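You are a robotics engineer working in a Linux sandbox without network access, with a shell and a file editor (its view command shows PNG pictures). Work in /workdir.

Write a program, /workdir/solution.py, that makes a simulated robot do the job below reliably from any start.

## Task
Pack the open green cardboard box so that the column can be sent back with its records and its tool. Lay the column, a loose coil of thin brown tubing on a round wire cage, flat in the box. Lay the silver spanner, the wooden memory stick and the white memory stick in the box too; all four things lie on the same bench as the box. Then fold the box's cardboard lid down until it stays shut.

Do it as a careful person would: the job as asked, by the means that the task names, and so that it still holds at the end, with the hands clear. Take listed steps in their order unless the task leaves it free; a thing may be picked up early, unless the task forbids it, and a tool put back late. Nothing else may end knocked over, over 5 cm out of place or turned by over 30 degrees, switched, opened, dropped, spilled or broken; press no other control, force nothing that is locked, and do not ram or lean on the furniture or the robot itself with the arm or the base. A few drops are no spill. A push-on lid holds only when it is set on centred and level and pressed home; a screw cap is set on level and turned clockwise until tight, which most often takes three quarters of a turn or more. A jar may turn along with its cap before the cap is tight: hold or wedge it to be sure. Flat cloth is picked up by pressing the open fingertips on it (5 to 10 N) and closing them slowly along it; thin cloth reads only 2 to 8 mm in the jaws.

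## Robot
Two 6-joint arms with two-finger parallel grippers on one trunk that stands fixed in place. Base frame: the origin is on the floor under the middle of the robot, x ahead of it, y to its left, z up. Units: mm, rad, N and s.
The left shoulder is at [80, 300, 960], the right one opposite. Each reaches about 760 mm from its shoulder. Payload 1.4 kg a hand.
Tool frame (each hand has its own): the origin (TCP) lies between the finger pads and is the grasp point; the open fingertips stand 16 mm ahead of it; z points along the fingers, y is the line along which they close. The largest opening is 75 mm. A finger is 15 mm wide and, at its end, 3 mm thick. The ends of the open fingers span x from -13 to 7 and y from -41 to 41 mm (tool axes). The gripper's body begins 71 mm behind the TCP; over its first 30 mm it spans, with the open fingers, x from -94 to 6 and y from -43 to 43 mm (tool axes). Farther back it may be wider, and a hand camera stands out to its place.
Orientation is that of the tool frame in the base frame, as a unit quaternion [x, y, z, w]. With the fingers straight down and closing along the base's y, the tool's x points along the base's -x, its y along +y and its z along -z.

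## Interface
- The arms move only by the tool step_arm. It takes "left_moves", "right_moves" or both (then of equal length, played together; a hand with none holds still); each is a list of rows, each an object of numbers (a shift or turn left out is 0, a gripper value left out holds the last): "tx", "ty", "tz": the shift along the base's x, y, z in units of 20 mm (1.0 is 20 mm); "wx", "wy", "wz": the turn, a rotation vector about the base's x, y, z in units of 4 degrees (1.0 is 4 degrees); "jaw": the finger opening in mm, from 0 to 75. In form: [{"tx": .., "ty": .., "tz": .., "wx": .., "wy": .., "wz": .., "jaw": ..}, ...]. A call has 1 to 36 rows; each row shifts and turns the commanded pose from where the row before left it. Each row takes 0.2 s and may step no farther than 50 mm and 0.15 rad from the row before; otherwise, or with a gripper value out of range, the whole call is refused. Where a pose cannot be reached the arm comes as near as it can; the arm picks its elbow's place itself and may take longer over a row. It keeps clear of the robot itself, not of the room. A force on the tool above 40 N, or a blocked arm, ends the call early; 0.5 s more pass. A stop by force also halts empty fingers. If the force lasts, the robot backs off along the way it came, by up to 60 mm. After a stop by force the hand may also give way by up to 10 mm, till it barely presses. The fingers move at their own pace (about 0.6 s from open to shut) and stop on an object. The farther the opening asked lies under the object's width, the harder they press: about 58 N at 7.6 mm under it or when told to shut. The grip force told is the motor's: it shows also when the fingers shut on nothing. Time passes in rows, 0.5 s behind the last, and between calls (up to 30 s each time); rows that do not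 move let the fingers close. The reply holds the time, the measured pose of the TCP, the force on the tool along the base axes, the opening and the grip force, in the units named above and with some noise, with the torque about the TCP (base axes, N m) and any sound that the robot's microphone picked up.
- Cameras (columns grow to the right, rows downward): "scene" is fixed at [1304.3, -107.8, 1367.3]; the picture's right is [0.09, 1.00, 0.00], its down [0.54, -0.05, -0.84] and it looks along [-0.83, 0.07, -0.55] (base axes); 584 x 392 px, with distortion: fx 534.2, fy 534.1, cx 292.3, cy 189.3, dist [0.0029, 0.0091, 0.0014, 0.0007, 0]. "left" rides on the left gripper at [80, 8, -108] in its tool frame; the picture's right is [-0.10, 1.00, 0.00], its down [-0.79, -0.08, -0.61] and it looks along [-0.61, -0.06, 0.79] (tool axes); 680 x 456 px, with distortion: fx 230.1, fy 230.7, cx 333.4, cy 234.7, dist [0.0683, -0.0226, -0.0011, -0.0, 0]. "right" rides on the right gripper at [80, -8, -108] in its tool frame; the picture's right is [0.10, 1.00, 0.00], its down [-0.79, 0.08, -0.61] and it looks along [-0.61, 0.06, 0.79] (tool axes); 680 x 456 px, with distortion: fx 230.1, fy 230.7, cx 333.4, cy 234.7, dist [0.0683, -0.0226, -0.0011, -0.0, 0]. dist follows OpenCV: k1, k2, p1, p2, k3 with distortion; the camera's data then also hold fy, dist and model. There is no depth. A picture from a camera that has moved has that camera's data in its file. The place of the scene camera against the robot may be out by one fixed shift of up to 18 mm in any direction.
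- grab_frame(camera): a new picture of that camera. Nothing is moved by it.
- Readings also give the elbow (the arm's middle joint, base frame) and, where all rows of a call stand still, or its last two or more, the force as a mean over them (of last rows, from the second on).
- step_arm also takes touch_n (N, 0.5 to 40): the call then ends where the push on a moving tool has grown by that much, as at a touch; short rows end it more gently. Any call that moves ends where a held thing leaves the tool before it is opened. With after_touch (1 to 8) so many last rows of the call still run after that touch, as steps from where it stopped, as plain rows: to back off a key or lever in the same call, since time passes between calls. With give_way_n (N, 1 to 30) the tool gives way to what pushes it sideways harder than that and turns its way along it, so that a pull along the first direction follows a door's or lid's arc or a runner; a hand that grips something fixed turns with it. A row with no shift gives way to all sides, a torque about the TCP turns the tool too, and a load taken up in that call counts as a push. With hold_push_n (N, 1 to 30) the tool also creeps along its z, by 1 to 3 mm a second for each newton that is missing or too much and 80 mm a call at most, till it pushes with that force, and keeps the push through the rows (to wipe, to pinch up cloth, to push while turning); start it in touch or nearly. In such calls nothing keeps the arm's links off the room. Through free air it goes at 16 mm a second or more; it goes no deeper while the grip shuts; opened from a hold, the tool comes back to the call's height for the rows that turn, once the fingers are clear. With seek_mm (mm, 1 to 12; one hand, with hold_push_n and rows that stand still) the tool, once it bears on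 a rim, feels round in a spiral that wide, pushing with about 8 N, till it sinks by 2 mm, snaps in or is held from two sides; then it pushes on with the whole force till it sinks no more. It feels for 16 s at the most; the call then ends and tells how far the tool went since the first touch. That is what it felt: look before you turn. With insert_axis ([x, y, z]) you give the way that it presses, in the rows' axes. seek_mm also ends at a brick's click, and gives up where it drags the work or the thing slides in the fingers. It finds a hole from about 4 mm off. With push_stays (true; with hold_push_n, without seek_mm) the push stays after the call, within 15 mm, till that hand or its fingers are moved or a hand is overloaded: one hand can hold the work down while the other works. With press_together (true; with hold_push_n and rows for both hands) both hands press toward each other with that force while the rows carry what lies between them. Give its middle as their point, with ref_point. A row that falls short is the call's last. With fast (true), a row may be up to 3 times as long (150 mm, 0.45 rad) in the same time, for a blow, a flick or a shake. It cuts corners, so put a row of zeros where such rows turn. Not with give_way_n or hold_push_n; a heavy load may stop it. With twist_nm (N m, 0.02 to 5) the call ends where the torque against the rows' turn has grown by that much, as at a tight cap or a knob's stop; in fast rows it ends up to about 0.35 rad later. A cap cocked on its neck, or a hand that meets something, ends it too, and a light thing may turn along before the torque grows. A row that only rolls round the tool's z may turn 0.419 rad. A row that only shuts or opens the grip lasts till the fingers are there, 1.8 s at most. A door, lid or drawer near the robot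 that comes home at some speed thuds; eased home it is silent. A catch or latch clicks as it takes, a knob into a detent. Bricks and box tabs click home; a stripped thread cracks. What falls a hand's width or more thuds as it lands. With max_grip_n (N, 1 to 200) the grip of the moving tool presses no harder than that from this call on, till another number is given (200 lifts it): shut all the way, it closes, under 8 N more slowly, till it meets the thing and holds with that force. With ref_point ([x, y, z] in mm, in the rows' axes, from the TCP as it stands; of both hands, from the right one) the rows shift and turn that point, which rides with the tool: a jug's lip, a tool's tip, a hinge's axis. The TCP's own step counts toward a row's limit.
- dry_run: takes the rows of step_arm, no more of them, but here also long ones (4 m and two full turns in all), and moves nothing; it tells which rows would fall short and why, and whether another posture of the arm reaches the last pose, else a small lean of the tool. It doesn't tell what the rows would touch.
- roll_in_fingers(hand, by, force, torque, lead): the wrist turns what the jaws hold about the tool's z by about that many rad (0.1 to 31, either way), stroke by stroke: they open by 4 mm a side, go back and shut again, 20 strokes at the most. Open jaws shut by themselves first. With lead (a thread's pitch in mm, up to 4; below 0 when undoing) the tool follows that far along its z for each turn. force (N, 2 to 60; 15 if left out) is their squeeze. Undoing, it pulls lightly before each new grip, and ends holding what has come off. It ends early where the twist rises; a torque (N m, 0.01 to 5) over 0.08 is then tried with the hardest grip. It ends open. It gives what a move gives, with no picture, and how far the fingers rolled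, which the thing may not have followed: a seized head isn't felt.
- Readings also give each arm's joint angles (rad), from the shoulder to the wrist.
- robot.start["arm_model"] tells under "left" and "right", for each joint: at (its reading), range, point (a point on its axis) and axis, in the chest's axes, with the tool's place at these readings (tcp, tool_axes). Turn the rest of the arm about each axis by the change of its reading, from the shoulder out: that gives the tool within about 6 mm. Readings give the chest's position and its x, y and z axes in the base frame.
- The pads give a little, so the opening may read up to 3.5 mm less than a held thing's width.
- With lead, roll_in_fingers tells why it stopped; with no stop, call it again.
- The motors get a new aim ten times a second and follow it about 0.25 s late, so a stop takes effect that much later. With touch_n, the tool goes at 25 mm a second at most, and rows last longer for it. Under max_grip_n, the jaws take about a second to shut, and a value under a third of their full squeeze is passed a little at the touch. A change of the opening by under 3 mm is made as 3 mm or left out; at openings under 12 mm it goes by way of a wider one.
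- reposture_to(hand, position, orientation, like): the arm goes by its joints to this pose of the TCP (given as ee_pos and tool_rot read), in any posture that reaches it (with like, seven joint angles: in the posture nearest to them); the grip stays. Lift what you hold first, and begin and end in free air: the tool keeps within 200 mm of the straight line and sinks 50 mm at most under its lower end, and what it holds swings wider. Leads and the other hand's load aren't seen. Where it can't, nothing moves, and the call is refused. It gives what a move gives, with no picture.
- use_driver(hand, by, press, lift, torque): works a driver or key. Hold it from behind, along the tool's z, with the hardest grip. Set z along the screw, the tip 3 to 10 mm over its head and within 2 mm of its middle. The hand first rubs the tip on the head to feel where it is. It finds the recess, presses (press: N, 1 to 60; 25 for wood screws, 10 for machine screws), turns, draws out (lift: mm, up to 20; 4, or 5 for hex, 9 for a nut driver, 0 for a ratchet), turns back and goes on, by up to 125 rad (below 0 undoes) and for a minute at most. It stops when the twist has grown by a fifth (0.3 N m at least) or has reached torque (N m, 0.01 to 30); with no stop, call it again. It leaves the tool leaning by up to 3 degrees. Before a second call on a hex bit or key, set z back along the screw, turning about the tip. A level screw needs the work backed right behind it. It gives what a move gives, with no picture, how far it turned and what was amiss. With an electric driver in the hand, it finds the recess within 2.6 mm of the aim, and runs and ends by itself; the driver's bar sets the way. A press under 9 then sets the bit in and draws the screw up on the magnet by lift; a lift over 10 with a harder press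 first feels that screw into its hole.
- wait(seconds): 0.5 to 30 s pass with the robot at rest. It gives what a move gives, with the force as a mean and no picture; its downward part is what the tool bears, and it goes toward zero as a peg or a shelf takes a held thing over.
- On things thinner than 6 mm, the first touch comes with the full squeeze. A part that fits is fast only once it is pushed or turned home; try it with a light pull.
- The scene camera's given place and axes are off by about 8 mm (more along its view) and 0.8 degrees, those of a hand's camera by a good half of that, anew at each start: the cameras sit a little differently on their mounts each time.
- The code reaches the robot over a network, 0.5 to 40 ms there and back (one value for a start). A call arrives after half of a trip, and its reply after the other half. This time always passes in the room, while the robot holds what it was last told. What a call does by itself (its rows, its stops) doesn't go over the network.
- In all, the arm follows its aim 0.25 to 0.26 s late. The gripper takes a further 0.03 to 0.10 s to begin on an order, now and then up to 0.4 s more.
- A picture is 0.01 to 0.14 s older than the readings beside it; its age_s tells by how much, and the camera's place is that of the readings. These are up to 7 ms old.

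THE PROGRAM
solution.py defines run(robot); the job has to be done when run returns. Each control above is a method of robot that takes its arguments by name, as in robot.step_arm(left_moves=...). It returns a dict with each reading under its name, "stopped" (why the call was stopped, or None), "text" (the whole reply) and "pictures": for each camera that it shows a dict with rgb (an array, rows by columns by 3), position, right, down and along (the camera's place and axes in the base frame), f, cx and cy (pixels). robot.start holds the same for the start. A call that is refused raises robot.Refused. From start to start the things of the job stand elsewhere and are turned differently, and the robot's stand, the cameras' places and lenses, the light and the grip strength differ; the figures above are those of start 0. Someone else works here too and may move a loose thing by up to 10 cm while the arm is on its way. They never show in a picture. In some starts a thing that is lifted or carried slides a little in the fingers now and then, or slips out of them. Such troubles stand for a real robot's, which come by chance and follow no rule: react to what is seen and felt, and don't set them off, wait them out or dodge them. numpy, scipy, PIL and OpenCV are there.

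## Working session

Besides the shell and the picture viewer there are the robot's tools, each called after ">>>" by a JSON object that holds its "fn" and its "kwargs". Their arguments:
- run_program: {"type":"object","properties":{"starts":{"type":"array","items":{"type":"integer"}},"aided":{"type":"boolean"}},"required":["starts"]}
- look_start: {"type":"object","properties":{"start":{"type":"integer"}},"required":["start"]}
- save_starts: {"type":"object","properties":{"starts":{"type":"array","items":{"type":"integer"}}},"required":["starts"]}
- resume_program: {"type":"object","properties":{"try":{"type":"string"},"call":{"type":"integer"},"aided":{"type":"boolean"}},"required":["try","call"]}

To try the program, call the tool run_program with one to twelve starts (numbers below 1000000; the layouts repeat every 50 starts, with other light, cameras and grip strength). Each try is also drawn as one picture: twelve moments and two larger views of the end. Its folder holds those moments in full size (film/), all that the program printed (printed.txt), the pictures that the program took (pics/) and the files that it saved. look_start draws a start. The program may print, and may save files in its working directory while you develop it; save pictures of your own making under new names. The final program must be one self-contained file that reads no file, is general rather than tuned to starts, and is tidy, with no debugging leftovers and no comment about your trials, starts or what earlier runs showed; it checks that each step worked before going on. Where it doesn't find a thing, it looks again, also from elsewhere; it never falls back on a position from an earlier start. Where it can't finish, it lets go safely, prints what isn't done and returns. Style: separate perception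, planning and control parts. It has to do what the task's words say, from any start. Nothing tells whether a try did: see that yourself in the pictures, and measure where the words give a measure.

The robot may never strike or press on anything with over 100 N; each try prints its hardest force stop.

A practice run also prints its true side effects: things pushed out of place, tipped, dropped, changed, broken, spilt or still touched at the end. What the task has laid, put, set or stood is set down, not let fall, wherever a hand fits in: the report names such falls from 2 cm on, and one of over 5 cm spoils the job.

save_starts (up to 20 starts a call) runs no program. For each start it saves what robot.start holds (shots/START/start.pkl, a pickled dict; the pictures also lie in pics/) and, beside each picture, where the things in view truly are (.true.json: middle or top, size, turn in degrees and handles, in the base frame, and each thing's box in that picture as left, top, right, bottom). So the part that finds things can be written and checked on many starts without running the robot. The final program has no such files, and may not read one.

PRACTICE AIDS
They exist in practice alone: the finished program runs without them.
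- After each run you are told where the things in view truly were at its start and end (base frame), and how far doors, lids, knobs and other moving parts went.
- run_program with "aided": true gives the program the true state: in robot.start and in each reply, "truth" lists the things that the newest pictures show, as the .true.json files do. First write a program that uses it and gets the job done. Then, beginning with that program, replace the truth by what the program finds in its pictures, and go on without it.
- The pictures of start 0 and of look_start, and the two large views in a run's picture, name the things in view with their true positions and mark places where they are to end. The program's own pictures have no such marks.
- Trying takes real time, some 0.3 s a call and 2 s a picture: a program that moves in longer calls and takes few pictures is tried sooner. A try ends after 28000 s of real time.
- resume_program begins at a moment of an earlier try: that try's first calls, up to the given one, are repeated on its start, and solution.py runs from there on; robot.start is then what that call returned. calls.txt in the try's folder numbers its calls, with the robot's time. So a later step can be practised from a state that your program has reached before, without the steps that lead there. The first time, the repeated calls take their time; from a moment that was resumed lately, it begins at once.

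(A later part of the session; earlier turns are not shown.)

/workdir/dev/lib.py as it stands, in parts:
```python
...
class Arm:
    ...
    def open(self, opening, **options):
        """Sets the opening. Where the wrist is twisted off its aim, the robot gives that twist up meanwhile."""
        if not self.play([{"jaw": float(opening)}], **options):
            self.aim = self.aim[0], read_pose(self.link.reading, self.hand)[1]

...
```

>>> {"fn": "run_program", "kwargs": {"starts": [503,508,512,517,522,526,531,537]}}

```text
start 503: the program ran to its end; ended at 293 s after 205 calls; force stops 0; side effects: none; picture: runs/054_start503/film.png
truly, at the start (base frame, mm): capillary column middle [441.0, 377.0, 767.0], turned -100.0 degrees; column box top [508.0, 13.0, 753.0], turned -120.0 degrees; wooden memory stick middle [557.0, -227.0, 755.0], turned -156.0 degrees; white memory stick middle [489.0, -310.0, 754.0], turned 34.0 degrees; 10 mm spanner middle [603.0, -422.0, 753.0], turned 16.0 degrees; column box lid middle [585.0, -31.0, 955.0], turned to 79.9 degrees (shut 0.0, open 100.0); column box middle [508.0, 13.0, 799.0], turned -120.0 degrees; headspace cap middle [805.0, -260.0, 821.0], turned -90.0 degrees; headspace cap middle [805.0, -364.0, 821.0], turned -90.0 degrees; headspace cap middle [813.0, -312.0, 821.0], turned -90.0 degrees; headspace vial middle [805.0, -260.0, 787.0], turned -90.0 degrees; headspace vial middle [805.0, -364.0, 787.0], turned -90.0 degrees; headspace vial middle [813.0, -312.0, 787.0], turned -90.0 degrees; vial cap middle [804.0, -200.0, 782.0], turned -90.0 degrees; vial cap middle [804.0, -143.0, 782.0], turned -90.0 degrees
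truly, at the end (base frame, mm): capillary column middle [525.0, 42.0, 771.0], turned -115.0 degrees; column box lid middle [514.0, 12.0, 849.0], turned to -0.0 degrees (shut 0.0, open 100.0)
truly, parts that move: column box lid turns from 0 (shut) to 100 (open) degrees: 79.9 at the start, -0 to 79.9 on the way, -0 at the end; vortex switch turns from -10 (shut) to 10 (open) degrees: -10 at the start, -10 to -10 on the way, -10 at the end
The box is packed and shut.

start 508: the program ran to its end; ended at 380 s after 268 calls; force stops 0; side effects: none; picture: runs/054_start508/film.png
truly, at the start (base frame, mm): capillary column middle [504.0, 388.0, 767.0], turned -84.0 degrees; column box top [634.0, 111.0, 753.0], turned -2.0 degrees; wooden memory stick middle [508.0, -145.0, 755.0], turned -104.0 degrees; white memory stick middle [467.0, -251.0, 754.0], turned 2.0 degrees; 10 mm spanner middle [678.0, -236.0, 753.0], turned -146.0 degrees; column box lid middle [637.0, 200.0, 955.0], turned to 79.9 degrees (shut 0.0, open 100.0)
truly, at the end (base frame, mm): capillary column middle [682.0, 110.0, 771.0], turned -93.0 degrees; column box lid middle [632.0, 106.0, 849.0], turned to -0.0 degrees (shut 0.0, open 100.0); microfibre cloth middle [563.0, -762.0, 753.0], its own corners [[464.0, -660.0, 753.0], [459.0, -854.0, 753.0], [655.0, -861.0, 753.0], [660.0, -666.0, 754.0]], 100% lying open
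truly, parts that move: column box lid turns from 0 (shut) to 100 (open) degrees: 79.9 at the start, -0 to 96.4 on the way, -0 at the end; vortex switch turns from -10 (shut) to 10 (open) degrees: -10 at the start, -10 to -10 on the way, -10 at the end
The box is packed and shut.

start 512: the program ran to its end; ended at 324 s after 231 calls; force stops 0; side effects: none; picture: runs/054_start512/film.png
truly, at the start (base frame, mm): capillary column middle [422.0, 391.0, 767.0], turned -129.0 degrees; column box top [557.0, 28.0, 753.0], turned 3.0 degrees; wooden memory stick middle [368.0, -300.0, 755.0], turned 99.0 degrees; white memory stick middle [329.0, -245.0, 754.0], turned 179.0 degrees; 10 mm spanner middle [549.0, -309.0, 753.0], turned 152.0 degrees; column box lid middle [552.0, 117.0, 955.0], turned to 79.9 degrees (shut 0.0, open 100.0); column box middle [557.0, 28.0, 799.0], turned 3.0 degrees; headspace cap middle [755.0, -260.0, 821.0], turned -90.0 degrees; headspace cap middle [755.0, -364.0, 821.0], turned -90.0 degrees; headspace cap middle [763.0, -312.0, 821.0], turned -90.0 degrees; headspace vial middle [755.0, -260.0, 787.0], turned -90.0 degrees; headspace vial middle [755.0, -364.0, 787.0], turned -90.0 degrees; headspace vial middle [763.0, -312.0, 787.0], turned -90.0 degrees; vial cap middle [754.0, -200.0, 782.0], turned -90.0 degrees; vial cap middle [754.0, -143.0, 782.0], turned -90.0 degrees; vial cap middle [754.0, -100.0, 782.0], turned -90.0 degrees
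truly, at the end (base frame, mm): white memory stick middle [440.0, 83.0, 758.0], turned -88.0 degrees; column box lid middle [557.0, 28.0, 849.0], turned to -0.0 degrees (shut 0.0, open 100.0); microfibre cloth middle [463.0, -812.0, 753.0], its own corners [[364.0, -710.0, 753.0], [359.0, -904.0, 753.0], [555.0, -911.0, 753.0], [560.0, -716.0, 754.0]], 100% lying open
truly, parts that move: column box lid turns from 0 (shut) to 100 (open) degrees: 79.9 at the start, -0 to 97 on the way, -0 at the end
The box is packed and shut.

start 517: the program ran to its end; ended at 361 s after 261 calls; force stops 0; side effects: none; picture: runs/054_start517/film.png
truly, at the start (base frame, mm): capillary column middle [424.0, 383.0, 767.0], turned -12.0 degrees; column box top [538.0, 69.0, 753.0], turned 88.0 degrees; wooden memory stick middle [335.0, -201.0, 755.0], turned 160.0 degrees; white memory stick middle [505.0, -194.0, 754.0], turned 88.0 degrees; 10 mm spanner middle [503.0, -323.0, 753.0], turned -111.0 degrees; column box lid middle [449.0, 71.0, 955.0], turned to 79.9 degrees (shut 0.0, open 100.0); column box middle [538.0, 69.0, 799.0], turned 88.0 degrees; headspace cap middle [755.0, -314.0, 821.0], turned -90.0 degrees; headspace vial middle [755.0, -314.0, 787.0], turned -90.0 degrees; headspace cap middle [763.0, -262.0, 821.0], turned -90.0 degrees; headspace cap middle [755.0, -210.0, 821.0], turned -90.0 degrees; headspace vial middle [763.0, -262.0, 787.0], turned -90.0 degrees; headspace vial middle [755.0, -210.0, 787.0], turned -90.0 degrees; lab beaker middle [765.0, -400.0, 797.0], turned -90.0 degrees; vial cap middle [754.0, -150.0, 782.0], turned -90.0 degrees; vial cap middle [754.0, -93.0, 782.0], turned -90.0 degrees
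truly, at the end (base frame, mm): capillary column middle [533.0, 111.0, 771.0], turned -130.0 degrees; column box top [538.0, 68.0, 753.0], turned 89.0 degrees; white memory stick middle [522.0, -49.0, 758.0], turned 179.0 degrees; 10 mm spanner middle [551.0, -16.0, 757.0], turned -26.0 degrees; column box lid middle [538.0, 68.0, 849.0], turned to -0.0 degrees (shut 0.0, open 100.0); microfibre cloth middle [463.0, -762.0, 753.0], its own corners [[364.0, -660.0, 753.0], [359.0, -854.0, 753.0], [555.0, -861.0, 753.0], [560.0, -666.0, 754.0]], 100% lying open
truly, parts that move: column box lid turns from 0 (shut) to 100 (open) degrees: 79.9 at the start, -0 to 97.9 on the way, -0 at the end; right key slides from 0 (shut) to 3 (open) mm: -0 at the start, -0 to -0 on the way, -0 at the end; pad zero key slides from 0 (shut) to 3 (open) mm: -0 at the start, -0 to -0 on the way, -0 at the end; down key slides from 0 (shut) to 3 (open) mm: -0 at the start, -0 to -0 on the way, -0 at the end; vortex switch turns from -10 (shut) to 10 (open) degrees: -10 at the start, -10 to -10 on the way, -10 at the end
The box is packed and shut.

start 522: the program ran to its end; ended at 388 s after 264 calls; force stops 0; side effects: none; picture: runs/054_start522/film.png
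truly, at the start (base frame, mm): capillary column middle [606.0, 371.0, 767.0], turned 97.0 degrees; column box top [530.0, 100.0, 753.0], turned -90.0 degrees; wooden memory stick middle [429.0, -89.0, 755.0], turned -115.0 degrees; white memory stick middle [400.0, -326.0, 754.0], turned 25.0 degrees; 10 mm spanner middle [578.0, -91.0, 753.0], turned 7.0 degrees; column box lid middle [619.0, 100.0, 955.0], turned to 79.9 degrees (shut 0.0, open 100.0); headspace vial middle [805.0, -264.0, 787.0], turned -90.0 degrees; lab beaker middle [815.0, -350.0, 797.0], turned -90.0 degrees; headspace cap middle [805.0, -160.0, 821.0], turned -90.0 degrees; column box middle [530.0, 100.0, 799.0], turned -90.0 degrees; headspace vial middle [813.0, -212.0, 787.0], turned -90.0 degrees; headspace vial middle [805.0, -160.0, 787.0], turned -90.0 degrees; microfibre cloth middle [513.0, -712.0, 753.0], its own corners [[414.0, -610.0, 753.0], [409.0, -804.0, 753.0], [605.0, -811.0, 753.0], [610.0, -616.0, 754.0]], 100% lying open
truly, at the end (base frame, mm): capillary column middle [527.0, 133.0, 771.0], turned 113.0 degrees; column box top [525.0, 99.0, 753.0], turned -90.0 degrees; wooden memory stick middle [550.0, 133.0, 759.0], turned -34.0 degrees; white memory stick middle [498.0, -10.0, 758.0], turned -179.0 degrees; 10 mm spanner middle [507.0, 26.0, 757.0], turned 2.0 degrees; column box lid middle [525.0, 99.0, 849.0], turned to -0.0 degrees (shut 0.0, open 100.0); microfibre cloth middle [513.0, -712.0, 753.0], its own corners [[414.0, -610.0, 753.0], [409.0, -804.0, 753.0], [605.0, -811.0, 753.0], [610.0, -616.0, 754.0]], 100% lying open; column box middle [525.0, 99.0, 799.0], turned -90.0 degrees
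truly, parts that move: column box lid turns from 0 (shut) to 100 (open) degrees: 79.9 at the start, -0 to 79.9 on the way, -0 at the end
Setback: the right arm was stopped in row 7 (right hand): the held thing left the tool; the commanded pose is now the measured one
The box is packed and shut.

start 526: the program ran to its end; ended at 269 s after 203 calls; force stops 0; side effects: none; picture: runs/054_start526/film.png
truly, at the start (base frame, mm): capillary column middle [488.0, 303.0, 767.0], turned -3.0 degrees; wooden memory stick middle [425.0, -312.0, 755.0], turned -150.0 degrees; white memory stick middle [425.0, -400.0, 754.0], turned 135.0 degrees; 10 mm spanner middle [530.0, -431.0, 753.0], turned -134.0 degrees; column box lid middle [515.0, -3.0, 955.0], turned to 79.9 degrees (shut 0.0, open 100.0); column box middle [472.0, -81.0, 799.0], turned -29.0 degrees; headspace cap middle [755.0, -310.0, 821.0], turned -90.0 degrees; headspace vial middle [755.0, -310.0, 787.0], turned -90.0 degrees; vial cap middle [754.0, -250.0, 782.0], turned -90.0 degrees; headspace cap middle [763.0, -362.0, 821.0], turned -90.0 degrees; headspace cap middle [755.0, -414.0, 821.0], turned -90.0 degrees; headspace vial middle [763.0, -362.0, 787.0], turned -90.0 degrees; vial cap middle [754.0, -193.0, 782.0], turned -90.0 degrees; headspace vial middle [755.0, -414.0, 787.0], turned -90.0 degrees; vial cap middle [754.0, -150.0, 782.0], turned -90.0 degrees; vial cap middle [797.0, -207.0, 782.0], turned -90.0 degrees
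truly, at the end (base frame, mm): capillary column middle [509.0, -96.0, 771.0], turned 9.0 degrees; column box lid middle [473.0, -82.0, 849.0], turned to -0.0 degrees (shut 0.0, open 100.0); column box middle [473.0, -82.0, 799.0], turned -29.0 degrees; headspace cap middle [755.0, -414.0, 821.0], turned -90.0 degrees
truly, parts that move: column box lid turns from 0 (shut) to 100 (open) degrees: 79.9 at the start, -0 to 79.9 on the way, -0 at the end; vortex switch turns from -10 (shut) to 10 (open) degrees: -10 at the start, -10 to -10 on the way, -10 at the end
The box is packed and shut.

start 531: the program ran to its end; ended at 449 s after 287 calls; force stops 0; side effects: none; picture: runs/054_start531/film.png
truly, at the start (base frame, mm): capillary column middle [545.0, 353.0, 767.0], turned -151.0 degrees; column box top [607.0, -2.0, 753.0], turned 110.0 degrees; wooden memory stick middle [489.0, -366.0, 755.0], turned -28.0 degrees; white memory stick middle [436.0, -455.0, 754.0], turned -123.0 degrees; 10 mm spanner middle [467.0, -233.0, 753.0], turned -172.0 degrees; column box lid middle [524.0, -32.0, 955.0], turned to 79.9 degrees (shut 0.0, open 100.0); column box middle [607.0, -2.0, 799.0], turned 110.0 degrees; headspace cap middle [805.0, -260.0, 821.0], turned -90.0 degrees; headspace cap middle [813.0, -312.0, 821.0], turned -90.0 degrees; headspace vial middle [805.0, -260.0, 787.0], turned -90.0 degrees; vial cap middle [804.0, -200.0, 782.0], turned -90.0 degrees; sample vial middle [804.0, -200.0, 768.0], turned -90.0 degrees; vial cap middle [804.0, -143.0, 782.0], turned -90.0 degrees
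truly, at the end (base frame, mm): capillary column middle [617.0, -40.0, 771.0], turned -168.0 degrees; column box lid middle [609.0, 1.0, 849.0], turned to -0.0 degrees (shut 0.0, open 100.0)
truly, parts that move: column box lid turns from 0 (shut) to 100 (open) degrees: 79.9 at the start, -0 to 80.4 on the way, -0 at the end; vortex switch turns from -10 (shut) to 10 (open) degrees: -10 at the start, -10 to -10 on the way, -10 at the end
The box is packed and shut.

start 537: the program ran to its end; ended at 388 s after 248 calls; force stops 0; side effects: none; picture: runs/054_start537/film.png
truly, at the start (base frame, mm): capillary column middle [462.0, 323.0, 767.0], turned 5.0 degrees; column box top [564.0, 62.0, 753.0], turned -169.0 degrees; wooden memory stick middle [480.0, -131.0, 755.0], turned 105.0 degrees; white memory stick middle [432.0, -379.0, 754.0], turned -97.0 degrees; 10 mm spanner middle [569.0, -246.0, 753.0], turned -115.0 degrees; column box lid middle [580.0, -25.0, 955.0], turned to 79.9 degrees (shut 0.0, open 100.0); column box middle [564.0, 62.0, 799.0], turned -169.0 degrees; headspace cap middle [805.0, -260.0, 821.0], turned -90.0 degrees; headspace cap middle [805.0, -364.0, 821.0], turned -90.0 degrees; headspace cap middle [813.0, -312.0, 821.0], turned -90.0 degrees; headspace vial middle [805.0, -260.0, 787.0], turned -90.0 degrees; headspace vial middle [805.0, -364.0, 787.0], turned -90.0 degrees; headspace vial middle [813.0, -312.0, 787.0], turned -90.0 degrees; vial cap middle [804.0, -200.0, 782.0], turned -90.0 degrees; vial cap middle [804.0, -143.0, 782.0], turned -90.0 degrees
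truly, at the end (base frame, mm): column box lid middle [562.0, 64.0, 849.0], turned to -0.0 degrees (shut 0.0, open 100.0)
truly, parts that move: column box lid turns from 0 (shut) to 100 (open) degrees: 79.9 at the start, -0 to 79.9 on the way, -0 at the end
The box is packed and shut.
```

View /workdir/runs/054_start522/film.png

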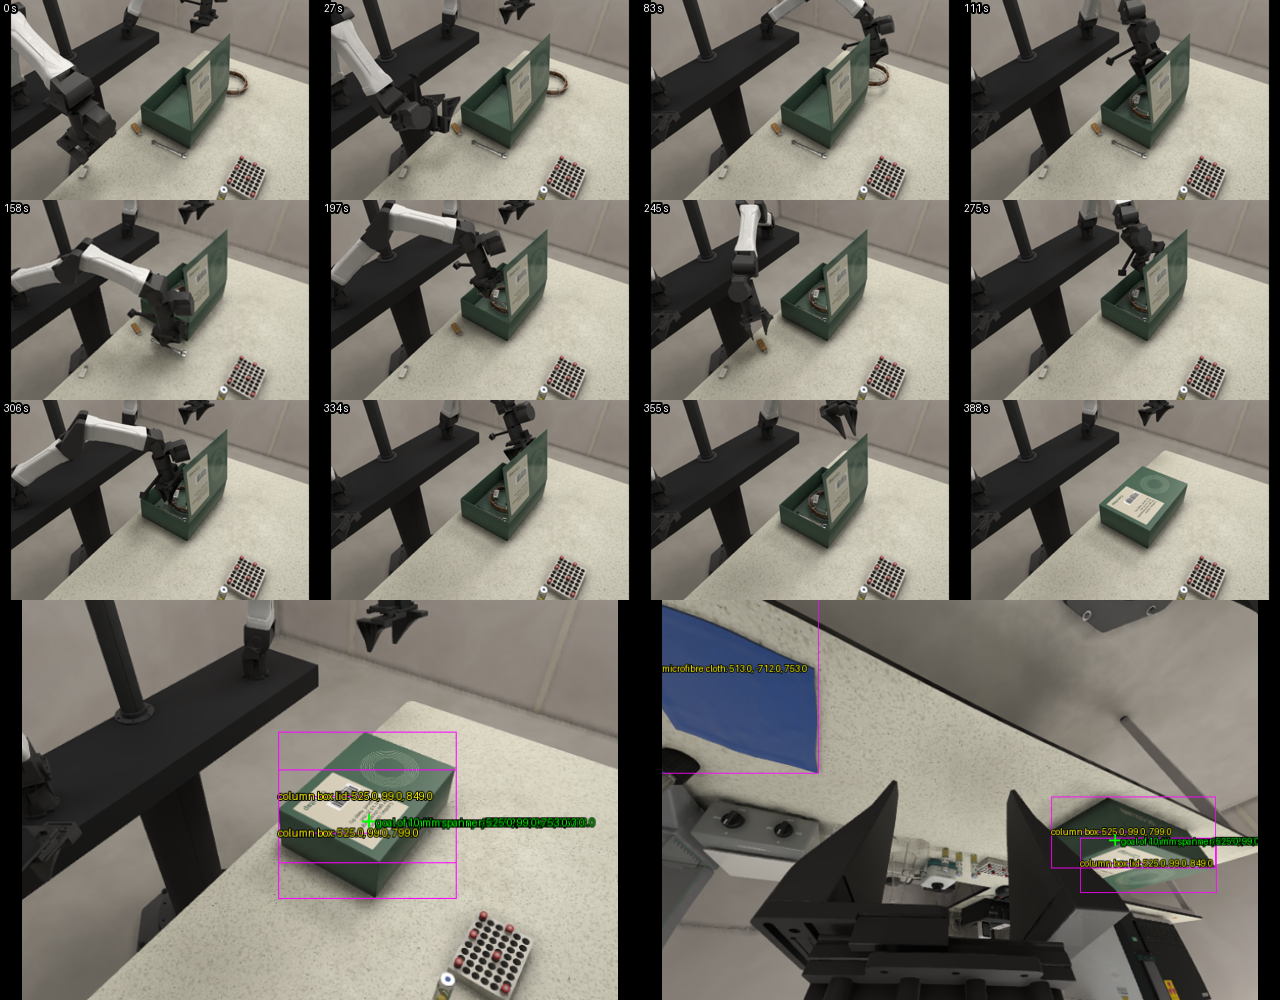

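```bash
cd /workdir/runs; ls 054_start522 054_start522/film; ls 054_start522/pics | head -100 | tr '\n' ' '; echo; ls 054_start522/pics | wc -l; tail -40 054_start522/calls.txt | cut -c1-160
```

```text
054_start522:
calls.txt
film
film.png
pics
printed.txt
solution.py

054_start522/film:
00_0s.png
01_27s.png
02_83s.png
03_111s.png
04_158s.png
05_197s.png
06_245s.png
07_275s.png
08_306s.png
09_334s.png
10_355s.png
11_388s.png
000_left.json 000_left.png 000_right.json 000_right.png 000_scene.json 000_scene.png 001_left.json 001_left.png 002_right.json 002_right.png 005_scene.json 005_scene.png 008_scene.json 008_scene.png 009_left.json 009_left.png 011_scene.json 011_scene.png 012_left.json 012_left.png 017_scene.json 017_scene.png 018_right.json 018_right.png 020_scene.json 020_scene.png 021_right.json 021_right.png 024_scene.json 024_scene.png 025_scene.json 025_scene.png 026_left.json 026_left.png 027_right.json 027_right.png 030_scene.json 030_scene.png 031_left.json 031_left.png 033_scene.json 033_scene.png 034_left.json 034_left.png 043_scene.json 043_scene.png 048_scene.json 048_scene.png 049_left.json 049_left.png 064_scene.json 064_scene.png 065_left.json 065_left.png 066_scene.json 066_scene.png 067_left.json 067_left.png 068_right.json 068_right.png 071_scene.json 071_scene.png 072_left.json 072_left.png 082_scene.json 082_scene.png 087_scene.json 087_scene.png 088_right.json 088_right.png 091_scene.json 091_scene.png 092_right.json 092_right.png 103_scene.json 103_scene.png 109_scene.json 109_scene.png 110_left.json 110_left.png 111_right.json 111_right.png 113_scene.json 113_scene.png 114_right.json 114_right.png 116_scene.json 116_scene.png 117_right.json 117_right.png 131_scene.json 131_scene.png 136_scene.json 136_scene.png 137_right.json 137_right.png 152_scene.json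 152_scene.png 153_right.json 153_right.png 
176
225 336.1 s step_arm
226 336.8 s step_arm
227 340.1 s step_arm
228 341.0 s step_arm
229 342.3 s step_arm
230 343.0 s step_arm
231 343.8 s step_arm
232 344.9 s step_arm
233 344.9 s grab_frame
234 345.0 s grab_frame
235 345.1 s grab_frame
236 348.7 s step_arm
237 349.8 s step_arm
238 352.4 s step_arm
239 355.3 s step_arm
240 355.3 s grab_frame
241 355.4 s grab_frame
242 356.5 s step_arm
243 357.5 s step_arm
244 358.8 s step_arm
245 359.7 s step_arm
246 360.4 s step_arm
247 361.6 s step_arm
248 362.9 s step_arm
249 364.2 s step_arm
250 365.6 s step_arm
251 366.8 s step_arm
252 368.1 s step_arm
253 369.4 s step_arm
254 370.6 s step_arm
255 371.5 s step_arm
256 372.8 s step_arm
257 373.7 s step_arm
258 374.5 s step_arm
259 374.5 s grab_frame
260 376.7 s step_arm
261 378.4 s step_arm
262 385.5 s step_arm
263 388.2 s step_arm
264 388.2 s grab_frame
```

>>> {"fn": "run_program", "kwargs": {"starts": [40,41,42,43,44,45,46,47,48,49]}}

```text
start 40: the program ran to its end; ended at 286 s after 210 calls; force stops 0; side effects: none; picture: runs/055_start40/film.png
truly, at the start (base frame, mm): capillary column middle [605.0, 301.0, 767.0], turned 88.0 degrees; column box top [533.0, 42.0, 753.0], turned -9.0 degrees; wooden memory stick middle [538.0, -195.0, 755.0], turned -13.0 degrees; white memory stick middle [413.0, -339.0, 754.0], turned 99.0 degrees; 10 mm spanner middle [607.0, -334.0, 753.0], turned 176.0 degrees; column box lid middle [547.0, 130.0, 955.0], turned to 79.9 degrees (shut 0.0, open 100.0); column box middle [533.0, 42.0, 799.0], turned -9.0 degrees; headspace cap middle [805.0, -260.0, 821.0], turned -90.0 degrees; headspace cap middle [805.0, -364.0, 821.0], turned -90.0 degrees; headspace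 cap middle [813.0, -312.0, 821.0], turned -90.0 degrees; headspace vial middle [805.0, -260.0, 787.0], turned -90.0 degrees; headspace vial middle [805.0, -364.0, 787.0], turned -90.0 degrees; headspace vial middle [813.0, -312.0, 787.0], turned -90.0 degrees; vial cap middle [804.0, -200.0, 782.0], turned -90.0 degrees; sample vial middle [804.0, -200.0, 768.0], turned -90.0 degrees; vial cap middle [804.0, -143.0, 782.0], turned -90.0 degrees
truly, at the end (base frame, mm): white memory stick middle [417.0, 24.0, 758.0], turned 79.0 degrees; column box lid middle [533.0, 42.0, 849.0], turned to -0.0 degrees (shut 0.0, open 100.0)
truly, parts that move: column box lid turns from 0 (shut) to 100 (open) degrees: 79.9 at the start, -0 to 79.9 on the way, -0 at the end
The box is packed and shut.

start 41: the program ran to its end; ended at 364 s after 267 calls; force stops 0; side effects: none; picture: runs/055_start41/film.png
truly, at the start (base frame, mm): capillary column middle [619.0, 354.0, 767.0], turned 0.0 degrees; column box top [558.0, 15.0, 753.0], turned 37.0 degrees; wooden memory stick middle [394.0, -223.0, 755.0], turned 108.0 degrees; white memory stick middle [463.0, -193.0, 754.0], turned -79.0 degrees; 10 mm spanner middle [603.0, -274.0, 753.0], turned -119.0 degrees; column box lid middle [504.0, 86.0, 955.0], turned to 79.9 degrees (shut 0.0, open 100.0); column box middle [558.0, 15.0, 799.0], turned 37.0 degrees; headspace cap middle [805.0, -260.0, 821.0], turned -90.0 degrees; headspace cap middle [805.0, -364.0, 821.0], turned -90.0 degrees; headspace cap middle [813.0, -312.0, 821.0], turned -90.0 degrees; headspace vial middle [805.0, -260.0, 787.0], turned -90.0 degrees; headspace vial middle [805.0, -364.0, 787.0], turned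 -90.0 degrees; headspace vial middle [813.0, -312.0, 787.0], turned -90.0 degrees; vial cap middle [804.0, -200.0, 782.0], turned -90.0 degrees; vial cap middle [804.0, -143.0, 782.0], turned -90.0 degrees
truly, at the end (base frame, mm): capillary column middle [590.0, 44.0, 771.0], turned 5.0 degrees; column box lid middle [564.0, 14.0, 849.0], turned to -0.0 degrees (shut 0.0, open 100.0)
truly, parts that move: column box lid turns from 0 (shut) to 100 (open) degrees: 79.9 at the start, -0 to 79.9 on the way, -0 at the end
The box is packed and shut.

start 42: the program ran to its end; ended at 407 s after 277 calls; force stops 0; side effects: none; picture: runs/055_start42/film.png
truly, at the start (base frame, mm): capillary column middle [589.0, 373.0, 767.0], turned -135.0 degrees; column box top [530.0, -15.0, 753.0], turned 91.0 degrees; wooden memory stick middle [429.0, -368.0, 755.0], turned -15.0 degrees; white memory stick middle [385.0, -438.0, 754.0], turned 176.0 degrees; 10 mm spanner middle [598.0, -354.0, 753.0], turned 61.0 degrees; column box lid middle [441.0, -16.0, 955.0], turned to 79.9 degrees (shut 0.0, open 100.0); column box middle [530.0, -15.0, 799.0], turned 91.0 degrees; headspace cap middle [805.0, -260.0, 821.0], turned -90.0 degrees; headspace cap middle [805.0, -364.0, 821.0], turned -90.0 degrees; headspace cap middle [813.0, -312.0, 821.0], turned -90.0 degrees; headspace vial middle [805.0, -260.0, 787.0], turned -90.0 degrees; headspace vial middle [805.0, -364.0, 787.0], turned -90.0 degrees; headspace vial middle [813.0, -312.0, 787.0], turned -90.0 degrees; vial cap middle [804.0, -200.0, 782.0], turned -90.0 degrees; vial cap middle [804.0, -143.0, 782.0], turned -90.0 degrees
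truly, at the end (base frame, mm): capillary column middle [524.0, 29.0, 771.0], turned 69.0 degrees; 10 mm spanner middle [560.0, -111.0, 757.0], turned -21.0 degrees; column box lid middle [531.0, -13.0, 849.0], turned to -0.0 degrees (shut 0.0, open 100.0)
truly, parts that move: column box lid turns from 0 (shut) to 100 (open) degrees: 79.9 at the start, -0 to 93.2 on the way, -0 at the end; vortex switch turns from -10 (shut) to 10 (open) degrees: -10 at the start, -10 to -10 on the way, -10 at the end
The box is packed and shut.

start 43: the program ran to its end; ended at 388 s after 252 calls; force stops 0; side effects: none; picture: runs/055_start43/film.png
truly, at the start (base frame, mm): capillary column middle [639.0, 296.0, 767.0], turned 98.0 degrees; column box top [584.0, -40.0, 753.0], turned 179.0 degrees; wooden memory stick middle [484.0, -192.0, 755.0], turned -79.0 degrees; white memory stick middle [543.0, -376.0, 754.0], turned -23.0 degrees; 10 mm spanner middle [623.0, -322.0, 753.0], turned -72.0 degrees; column box lid middle [583.0, -129.0, 955.0], turned to 79.9 degrees (shut 0.0, open 100.0); column box middle [584.0, -40.0, 799.0], turned 179.0 degrees
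truly, at the end (base frame, mm): capillary column middle [631.0, -40.0, 771.0], turned 38.0 degrees; column box top [582.0, -42.0, 753.0], turned 179.0 degrees; 10 mm spanner middle [521.0, 17.0, 757.0], turned 30.0 degrees; column box lid middle [582.0, -42.0, 849.0], turned to -0.0 degrees (shut 0.0, open 100.0)
truly, parts that move: column box lid turns from 0 (shut) to 100 (open) degrees: 79.9 at the start, -0 to 79.9 on the way, -0 at the end; vortex cup slides from 0 (shut) to 3 (open) mm: -0 at the start, -0 to -0 on the way, -0 at the end; vortex switch turns from -10 (shut) to 10 (open) degrees: -10 at the start, -10 to -10 on the way, -10 at the end
The box is packed and shut.

start 44: the program ran to its end; ended at 571 s after 334 calls; force stops 0; side effects: none; picture: runs/055_start44/film.png
truly, at the start (base frame, mm): capillary column middle [626.0, 362.0, 767.0], turned -149.0 degrees; column box top [562.0, 0.0, 753.0], turned 95.0 degrees; wooden memory stick middle [479.0, -241.0, 755.0], turned 2.0 degrees; white memory stick middle [630.0, -392.0, 754.0], turned -179.0 degrees; 10 mm spanner middle [721.0, -266.0, 753.0], turned 114.0 degrees; column box lid middle [474.0, -8.0, 955.0], turned to 79.9 degrees (shut 0.0, open 100.0); column box middle [562.0, 0.0, 799.0], turned 95.0 degrees
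truly, at the end (base frame, mm): 10 mm spanner middle [628.0, -61.0, 757.0], turned -103.0 degrees; column box lid middle [560.0, -2.0, 849.0], turned to -0.0 degrees (shut 0.0, open 100.0)
truly, parts that move: column box lid turns from 0 (shut) to 100 (open) degrees: 79.9 at the start, -0 to 98 on the way, -0 at the end; vortex switch turns from -10 (shut) to 10 (open) degrees: -10 at the start, -10 to -10 on the way, -10 at the end
Setback: a place is out of the right arm's reach
Setback: the fingers have missed the spanner
Setback: the white memory stick lies less handily than it did
The box is packed and shut.

start 45: the program ran to its end; ended at 443 s after 303 calls; force stops 0; side effects: none; picture: runs/055_start45/film.png
truly, at the start (base frame, mm): capillary column middle [494.0, 458.0, 767.0], turned -87.0 degrees; column box top [568.0, 36.0, 753.0], turned 175.0 degrees; wooden memory stick middle [392.0, -190.0, 755.0], turned 166.0 degrees; white memory stick middle [410.0, -312.0, 754.0], turned 168.0 degrees; 10 mm spanner middle [551.0, -292.0, 753.0], turned 138.0 degrees; column box lid middle [561.0, -52.0, 955.0], turned to 79.9 degrees (shut 0.0, open 100.0); headspace cap middle [755.0, -314.0, 821.0], turned -90.0 degrees; headspace vial middle [755.0, -314.0, 787.0], turned -90.0 degrees; headspace cap middle [763.0, -262.0, 821.0], turned -90.0 degrees; headspace cap middle [755.0, -210.0, 821.0], turned -90.0 degrees; headspace vial middle [763.0, -262.0, 787.0], turned -90.0 degrees; headspace vial middle [755.0, -210.0, 787.0], turned -90.0 degrees; lab beaker middle [765.0, -400.0, 797.0], turned -90.0 degrees; column box middle [568.0, 36.0, 799.0], turned 175.0 degrees; vial cap middle [754.0, -150.0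, 782.0], turned -90.0 degrees; vial cap middle [754.0, -93.0, 782.0], turned -90.0 degrees
truly, at the end (base frame, mm): column box lid middle [568.0, 37.0, 849.0], turned to -0.0 degrees (shut 0.0, open 100.0); microfibre cloth middle [463.0, -762.0, 753.0], its own corners [[364.0, -660.0, 753.0], [359.0, -854.0, 753.0], [555.0, -861.0, 753.0], [560.0, -666.0, 754.0]], 100% lying open
truly, parts that move: column box lid turns from 0 (shut) to 100 (open) degrees: 79.9 at the start, -0 to 96.4 on the way, -0 at the end; vortex switch turns from -10 (shut) to 10 (open) degrees: -10 at the start, -10 to -10 on the way, -10 at the end
The box is packed and shut.

start 46: the program ran to its end; ended at 464 s after 293 calls; force stops 0; side effects: none; picture: runs/055_start46/film.png
truly, at the start (base frame, mm): capillary column middle [576.0, 336.0, 767.0], turned 68.0 degrees; column box top [580.0, -70.0, 753.0], turned -147.0 degrees; wooden memory stick middle [517.0, -307.0, 755.0], turned -130.0 degrees; white memory stick middle [539.0, -467.0, 754.0], turned 93.0 degrees; 10 mm spanner middle [521.0, -393.0, 753.0], turned 20.0 degrees; column box lid middle [628.0, -145.0, 955.0], turned to 79.9 degrees (shut 0.0, open 100.0); column box middle [580.0, -70.0, 799.0], turned -147.0 degrees
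truly, at the end (base frame, mm): capillary column middle [616.0, -39.0, 771.0], turned 19.0 degrees; column box top [581.0, -68.0, 753.0], turned -147.0 degrees; wooden memory stick middle [604.0, -45.0, 759.0], turned -58.0 degrees; 10 mm spanner middle [511.0, -94.0, 757.0], turned -56.0 degrees; column box lid middle [581.0, -68.0, 849.0], turned to -0.0 degrees (shut 0.0, open 100.0)
truly, parts that move: column box lid turns from 0 (shut) to 100 (open) degrees: 79.9 at the start, -0 to 79.9 on the way, -0 at the end
Setback: the spanner has slipped out
Setback: the spanner has slipped out
The box is packed and shut.

start 47: the program ran to its end; ended at 367 s after 262 calls; force stops 0; side effects: none; picture: runs/055_start47/film.png
truly, at the start (base frame, mm): capillary column middle [439.0, 347.0, 767.0], turned 70.0 degrees; column box top [543.0, 34.0, 753.0], turned 80.0 degrees; wooden memory stick middle [411.0, -247.0, 755.0], turned -52.0 degrees; white memory stick middle [480.0, -261.0, 754.0], turned 139.0 degrees; 10 mm spanner middle [452.0, -398.0, 753.0], turned 130.0 degrees; column box lid middle [456.0, 49.0, 955.0], turned to 79.9 degrees (shut 0.0, open 100.0); column box middle [543.0, 34.0, 799.0], turned 80.0 degrees; headspace cap middle [755.0, -260.0, 821.0], turned -90.0 degrees; headspace cap middle [755.0, -364.0, 821.0], turned -90.0 degrees; headspace cap middle [763.0, -312.0, 821.0], turned -90.0 degrees; headspace vial middle [755.0, -260.0, 787.0], turned -90.0 degrees; headspace vial middle [755.0, -364.0, 787.0], turned -90.0 degrees; headspace vial middle [763.0, -312.0, 787.0], turned -90.0 degrees; vial cap middle [754.0, -200.0, 782.0], turned -90.0 degrees; vial cap middle [754.0, -143.0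, 782.0], turned -90.0 degrees; lab beaker middle [765.0, -450.0, 797.0], turned -90.0 degrees
truly, at the end (base frame, mm): capillary column middle [540.0, 83.0, 771.0], turned 64.0 degrees; column box top [541.0, 34.0, 753.0], turned 81.0 degrees; column box lid middle [541.0, 34.0, 849.0], turned to -0.0 degrees (shut 0.0, open 100.0); microfibre cloth middle [463.0, -812.0, 753.0], its own corners [[364.0, -710.0, 753.0], [359.0, -904.0, 753.0], [555.0, -911.0, 753.0], [560.0, -716.0, 754.0]], 100% lying open; headspace cap middle [755.0, -364.0, 821.0], turned -90.0 degrees
truly, parts that move: column box lid turns from 0 (shut) to 100 (open) degrees: 79.9 at the start, -0 to 99.9 on the way, -0 at the end; vortex switch turns from -10 (shut) to 10 (open) degrees: -10 at the start, -10 to -10 on the way, -10 at the end
The box is packed and shut.

start 48: the program ran to its end; ended at 357 s after 251 calls; force stops 0; side effects: none; picture: runs/055_start48/film.png
truly, at the start (base frame, mm): capillary column middle [573.0, 304.0, 767.0], turned -3.0 degrees; column box top [597.0, 13.0, 753.0], turned 22.0 degrees; wooden memory stick middle [521.0, -305.0, 755.0], turned 32.0 degrees; white memory stick middle [487.0, -401.0, 754.0], turned -41.0 degrees; 10 mm spanner middle [595.0, -192.0, 753.0], turned -163.0 degrees; column box lid middle [563.0, 95.0, 955.0], turned to 79.9 degrees (shut 0.0, open 100.0); column box middle [597.0, 13.0, 799.0], turned 22.0 degrees; headspace cap middle [805.0, -314.0, 821.0], turned -90.0 degrees; headspace vial middle [805.0, -314.0, 787.0], turned -90.0 degrees; headspace cap middle [813.0, -262.0, 821.0], turned -90.0 degrees; headspace cap middle [805.0, -210.0, 821.0], turned -90.0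 degrees; headspace vial middle [813.0, -262.0, 787.0], turned -90.0 degrees; headspace vial middle [805.0, -210.0, 787.0], turned -90.0 degrees; lab beaker middle [815.0, -400.0, 797.0], turned -90.0 degrees; vial cap middle [804.0, -150.0, 782.0], turned -90.0 degrees
truly, at the end (base frame, mm): capillary column middle [635.0, 36.0, 771.0], turned 51.0 degrees; wooden memory stick middle [615.0, 30.0, 759.0], turned 139.0 degrees; white memory stick middle [500.0, -44.0, 758.0], turned -76.0 degrees; column box lid middle [596.0, 11.0, 849.0], turned to -0.0 degrees (shut 0.0, open 100.0); microfibre cloth middle [513.0, -762.0, 753.0], its own corners [[414.0, -660.0, 753.0], [409.0, -854.0, 753.0], [605.0, -861.0, 753.0], [610.0, -666.0, 754.0]], 100% lying open
truly, parts that move: column box lid turns from 0 (shut) to 100 (open) degrees: 79.9 at the start, -0 to 79.9 on the way, -0 at the end
The box is packed and shut.

start 49: the program ran to its end; ended at 423 s after 282 calls; force stops 0; side effects: none; picture: runs/055_start49/film.png
truly, at the start (base frame, mm): capillary column middle [498.0, 424.0, 767.0], turned 68.0 degrees; column box top [620.0, 33.0, 753.0], turned 174.0 degrees; wooden memory stick middle [509.0, -199.0, 755.0], turned -120.0 degrees; white memory stick middle [460.0, -321.0, 754.0], turned 154.0 degrees; 10 mm spanner middle [635.0, -292.0, 753.0], turned -123.0 degrees; column box lid middle [611.0, -55.0, 955.0], turned to 79.9 degrees (shut 0.0, open 100.0); column box middle [620.0, 33.0, 799.0], turned 174.0 degrees
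truly, at the end (base frame, mm): capillary column middle [669.0, 32.0, 771.0], turned -38.0 degrees; column box lid middle [618.0, 33.0, 849.0], turned to -0.0 degrees (shut 0.0, open 100.0); microfibre cloth middle [563.0, -762.0, 753.0], its own corners [[464.0, -660.0, 753.0], [459.0, -854.0, 753.0], [655.0, -861.0, 753.0], [660.0, -666.0, 754.0]], 100% lying open
truly, parts that move: column box lid turns from 0 (shut) to 100 (open) degrees: 79.9 at the start, -0 to 79.9 on the way, -0 at the end; vortex switch turns from -10 (shut) to 10 (open) degrees: -10 at the start, -10 to -10 on the way, -10 at the end
Setback: the right arm was stopped in row 1 (right hand): the held thing left the tool; the commanded pose is now the measured one
The box is packed and shut.
```

```bash
cd /workdir; cat runs/055_start40/pics/000_left.json | head -c 900; echo; cat > dev/inbox.py <<'EOF'
import sys, glob, json, os, numpy as np, cv2
BOX = {40:(533,42),41:(564,14),42:(531,-13),43:(582,-42),44:(560,-2),45:(568,37),46:(581,-68),47:(541,34),48:(596,11),49:(618,33)}
for s in map(int, sys.argv[1:]):
    d = f'/workdir/runs/055_start{s}/pics'
    rows = []
    for f in sorted(glob.glob(d + '/*_left.json') + glob.glob(d + '/*_right.json')):
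        j = json.load(open(f))
        p = np.array(j['position']); a = np.array(j['along'])
        t = (755 - p[2]) / a[2]
        hit = p + t * a
        rows.append((os.path.basename(f)[:-5], np.round(p).tolist(), np.round(hit[:2]).tolist()))
    print(s, BOX[s])
    for r in rows[-6:]: print('   ', r)
EOF
python dev/inbox.py 40 41 42 43 44 45 46 47 48 49
```

```text
{"position": [315.6, 307.2, 999.8], "right": [0.1087, 0.994, -0.0075], "down": [0.7925, -0.082, 0.6044], "along": [0.6002, -0.0716, -0.7967], "f": 230.1, "cx": 333.4, "cy": 234.7, "fy": 230.7, "dist": [0.0683, -0.0226, -0.0011, -0.0, 0], "model": "radial", "age_s": 0.035}
40 (533, 42)
    ('163_right', [380.0, 8.0, 963.0], [630.0, 138.0])
    ('166_right', [347.0, -354.0, 929.0], [518.0, -316.0])
    ('169_right', [325.0, -370.0, 901.0], [471.0, -323.0])
    ('181_right', [351.0, 16.0, 926.0], [559.0, 12.0])
    ('198_right', [369.0, 20.0, 968.0], [613.0, 77.0])
    ('207_right', [308.0, 80.0, 1118.0], [3273.0, 94.0])
41 (564, 14)
    ('201_right', [414.0, -230.0, 946.0], [543.0, -219.0])
    ('204_right', [390.0, -217.0, 916.0], [502.0, -180.0])
    ('220_right', [362.0, 27.0, 947.0], [515.0, -0.0])
    ('233_right', [365.0, -8.0, 967.0], [654.0, 88.0])
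    ('237_right', [328.0, -11.0, 882.0], [-794.0, 134.0])
    ('260_right', [308.0, -113.0, 1108.0], [-10083.0, -9582.0])
42 (531, -13)
    ('219_right', [377.0, -356.0, 944.0], [392.0, -513.0])
    ('222_right', [375.0, -349.0, 911.0], [389.0, -484.0])
    ('234_right', [388.0, -176.0, 920.0], [487.0, 17.0])
    ('248_right', [437.0, -165.0, 944.0], [511.0, 59.0])
    ('252_right', [360.0, -146.0, 950.0], [745.0, -210.0])
    ('275_left', [365.0, 305.0, 1019.0], [56.0, 1274.0])
43 (582, -42)
    ('191_right', [490.0, -463.0, 933.0], [571.0, -302.0])
    ('194_right', [514.0, -477.0, 899.0], [551.0, -337.0])
    ('209_right', [386.0, -106.0, 924.0], [552.0, 4.0])
    ('223_right', [377.0, -71.0, 964.0], [633.0, 69.0])
    ('229_left', [358.0, 135.0, 898.0], [817.0, -1092.0])
    ('250_left', [267.0, -50.0, 986.0], [-1487.0, 575.0])
44 (560, -2)
    ('274_right', [656.0, -315.0, 918.0], [885.0, -703.0])
    ('277_right', [591.0, -307.0, 822.0], [1109.0, -732.0])
    ('291_right', [500.0, -205.0, 892.0], [630.0, 204.0])
    ('308_right', [538.0, -179.0, 931.0], [605.0, 494.0])
    ('313_left', [446.0, 254.0, 1031.0], [545.0, 148.0])
    ('330_left', [349.0, 282.0, 959.0], [179.0, 656.0])
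45 (568, 37)
    ('234_right', [409.0, -232.0, 925.0], [372.0, -391.0])
    ('237_right', [416.0, -377.0, 918.0], [412.0, -264.0])
    ('254_right', [331.0, -71.0, 940.0], [470.0, 42.0])
    ('268_right', [330.0, -48.0, 950.0], [485.0, 90.0])
    ('274_left', [340.0, 125.0, 930.0], [747.0, 178.0])
    ('299_left', [250.0, 1.0, 973.0], [-288.0, 303.0])
46 (581, -68)
    ('232_right', [535.0, -347.0, 954.0], [589.0, -511.0])
    ('235_right', [437.0, -482.0, 899.0], [620.0, -469.0])
    ('253_right', [333.0, -38.0, 925.0], [539.0, 99.0])
    ('266_right', [381.0, -45.0, 963.0], [661.0, 188.0])
    ('272_left', [330.0, 103.0, 913.0], [814.0, -762.0])
    ('293_right', [411.0, -228.0, 1124.0], [-14772.0, -6628.0])
47 (541, 34)
    ('203_right', [401.0, -346.0, 912.0], [570.0, -147.0])
    ('206_right', [440.0, -328.0, 912.0], [507.0, -217.0])
    ('218_right', [571.0, -59.0, 999.0], [553.0, 180.0])
    ('235_right', [576.0, -43.0, 970.0], [441.0, 175.0])
    ('239_right', [412.0, -137.0, 940.0], [871.0, -40.0])
    ('257_right', [348.0, -236.0, 1026.0], [212.0, -568.0])
48 (596, 11)
    ('185_right', [435.0, -465.0, 944.0], [523.0, -350.0])
    ('188_right', [432.0, -462.0, 918.0], [509.0, -377.0])
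    ('200_right', [361.0, 73.0, 943.0], [531.0, 40.0])
    ('216_right', [372.0, 64.0, 978.0], [625.0, 78.0])
    ('220_right', [299.0, -1.0, 909.0], [799.0, 624.0])
    ('250_right', [368.0, -90.0, 1086.0], [4118.0, 1911.0])
49 (618, 33)
    ('217_right', [431.0, -391.0, 926.0], [467.0, -234.0])
    ('220_right', [418.0, -400.0, 907.0], [480.0, -278.0])
    ('234_right', [352.0, -51.0, 936.0], [519.0, 63.0])
    ('251_right', [388.0, -47.0, 954.0], [723.0, 107.0])
    ('257_left', [313.0, 77.0, 891.0], [1378.0, 239.0])
    ('281_left', [322.0, 54.0, 981.0], [-162.0, 92.0])
```

```bash
cd /workdir; cat > dev/inbox.py <<'EOF'
import json, numpy as np, cv2
BOX = {40:(533,42),41:(564,14),42:(531,-13),43:(582,-42),44:(560,-2),45:(568,37),46:(581,-68),47:(541,34),48:(596,11),49:(618,33)}
PIC = {40:'198_right',41:'233_right',42:'248_right',43:'223_right',44:'308_right',45:'268_right',46:'266_right',47:'235_right',48:'216_right',49:'251_right'}
tiles = []
for s, n in PIC.items():
    im = cv2.imread(f'/workdir/runs/055_start{s}/pics/{n}.png')
    im = cv2.resize(im[0:400, 110:570], None, fx=1.5, fy=1.5, interpolation=cv2.INTER_CUBIC)
    im = np.clip(255 * (im / 255.) ** 0.7, 0, 255).astype(np.uint8)
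    cv2.putText(im, f'{s} {n}', (8, 24), cv2.FONT_HERSHEY_SIMPLEX, 0.8, (0, 255, 255), 2)
    tiles.append(im)
tiles += [np.zeros_like(tiles[0])] * 2
for k in range(3):
    t = tiles[4*k:4*k+4]
    out = np.vstack([np.hstack(t[:2]), np.hstack(t[2:])]) if k < 2 else np.hstack(t[:2])
    cv2.imwrite(f'/workdir/view/inbox{k}.png', out)
EOF
python dev/inbox.py
```

```text
(no output)
```

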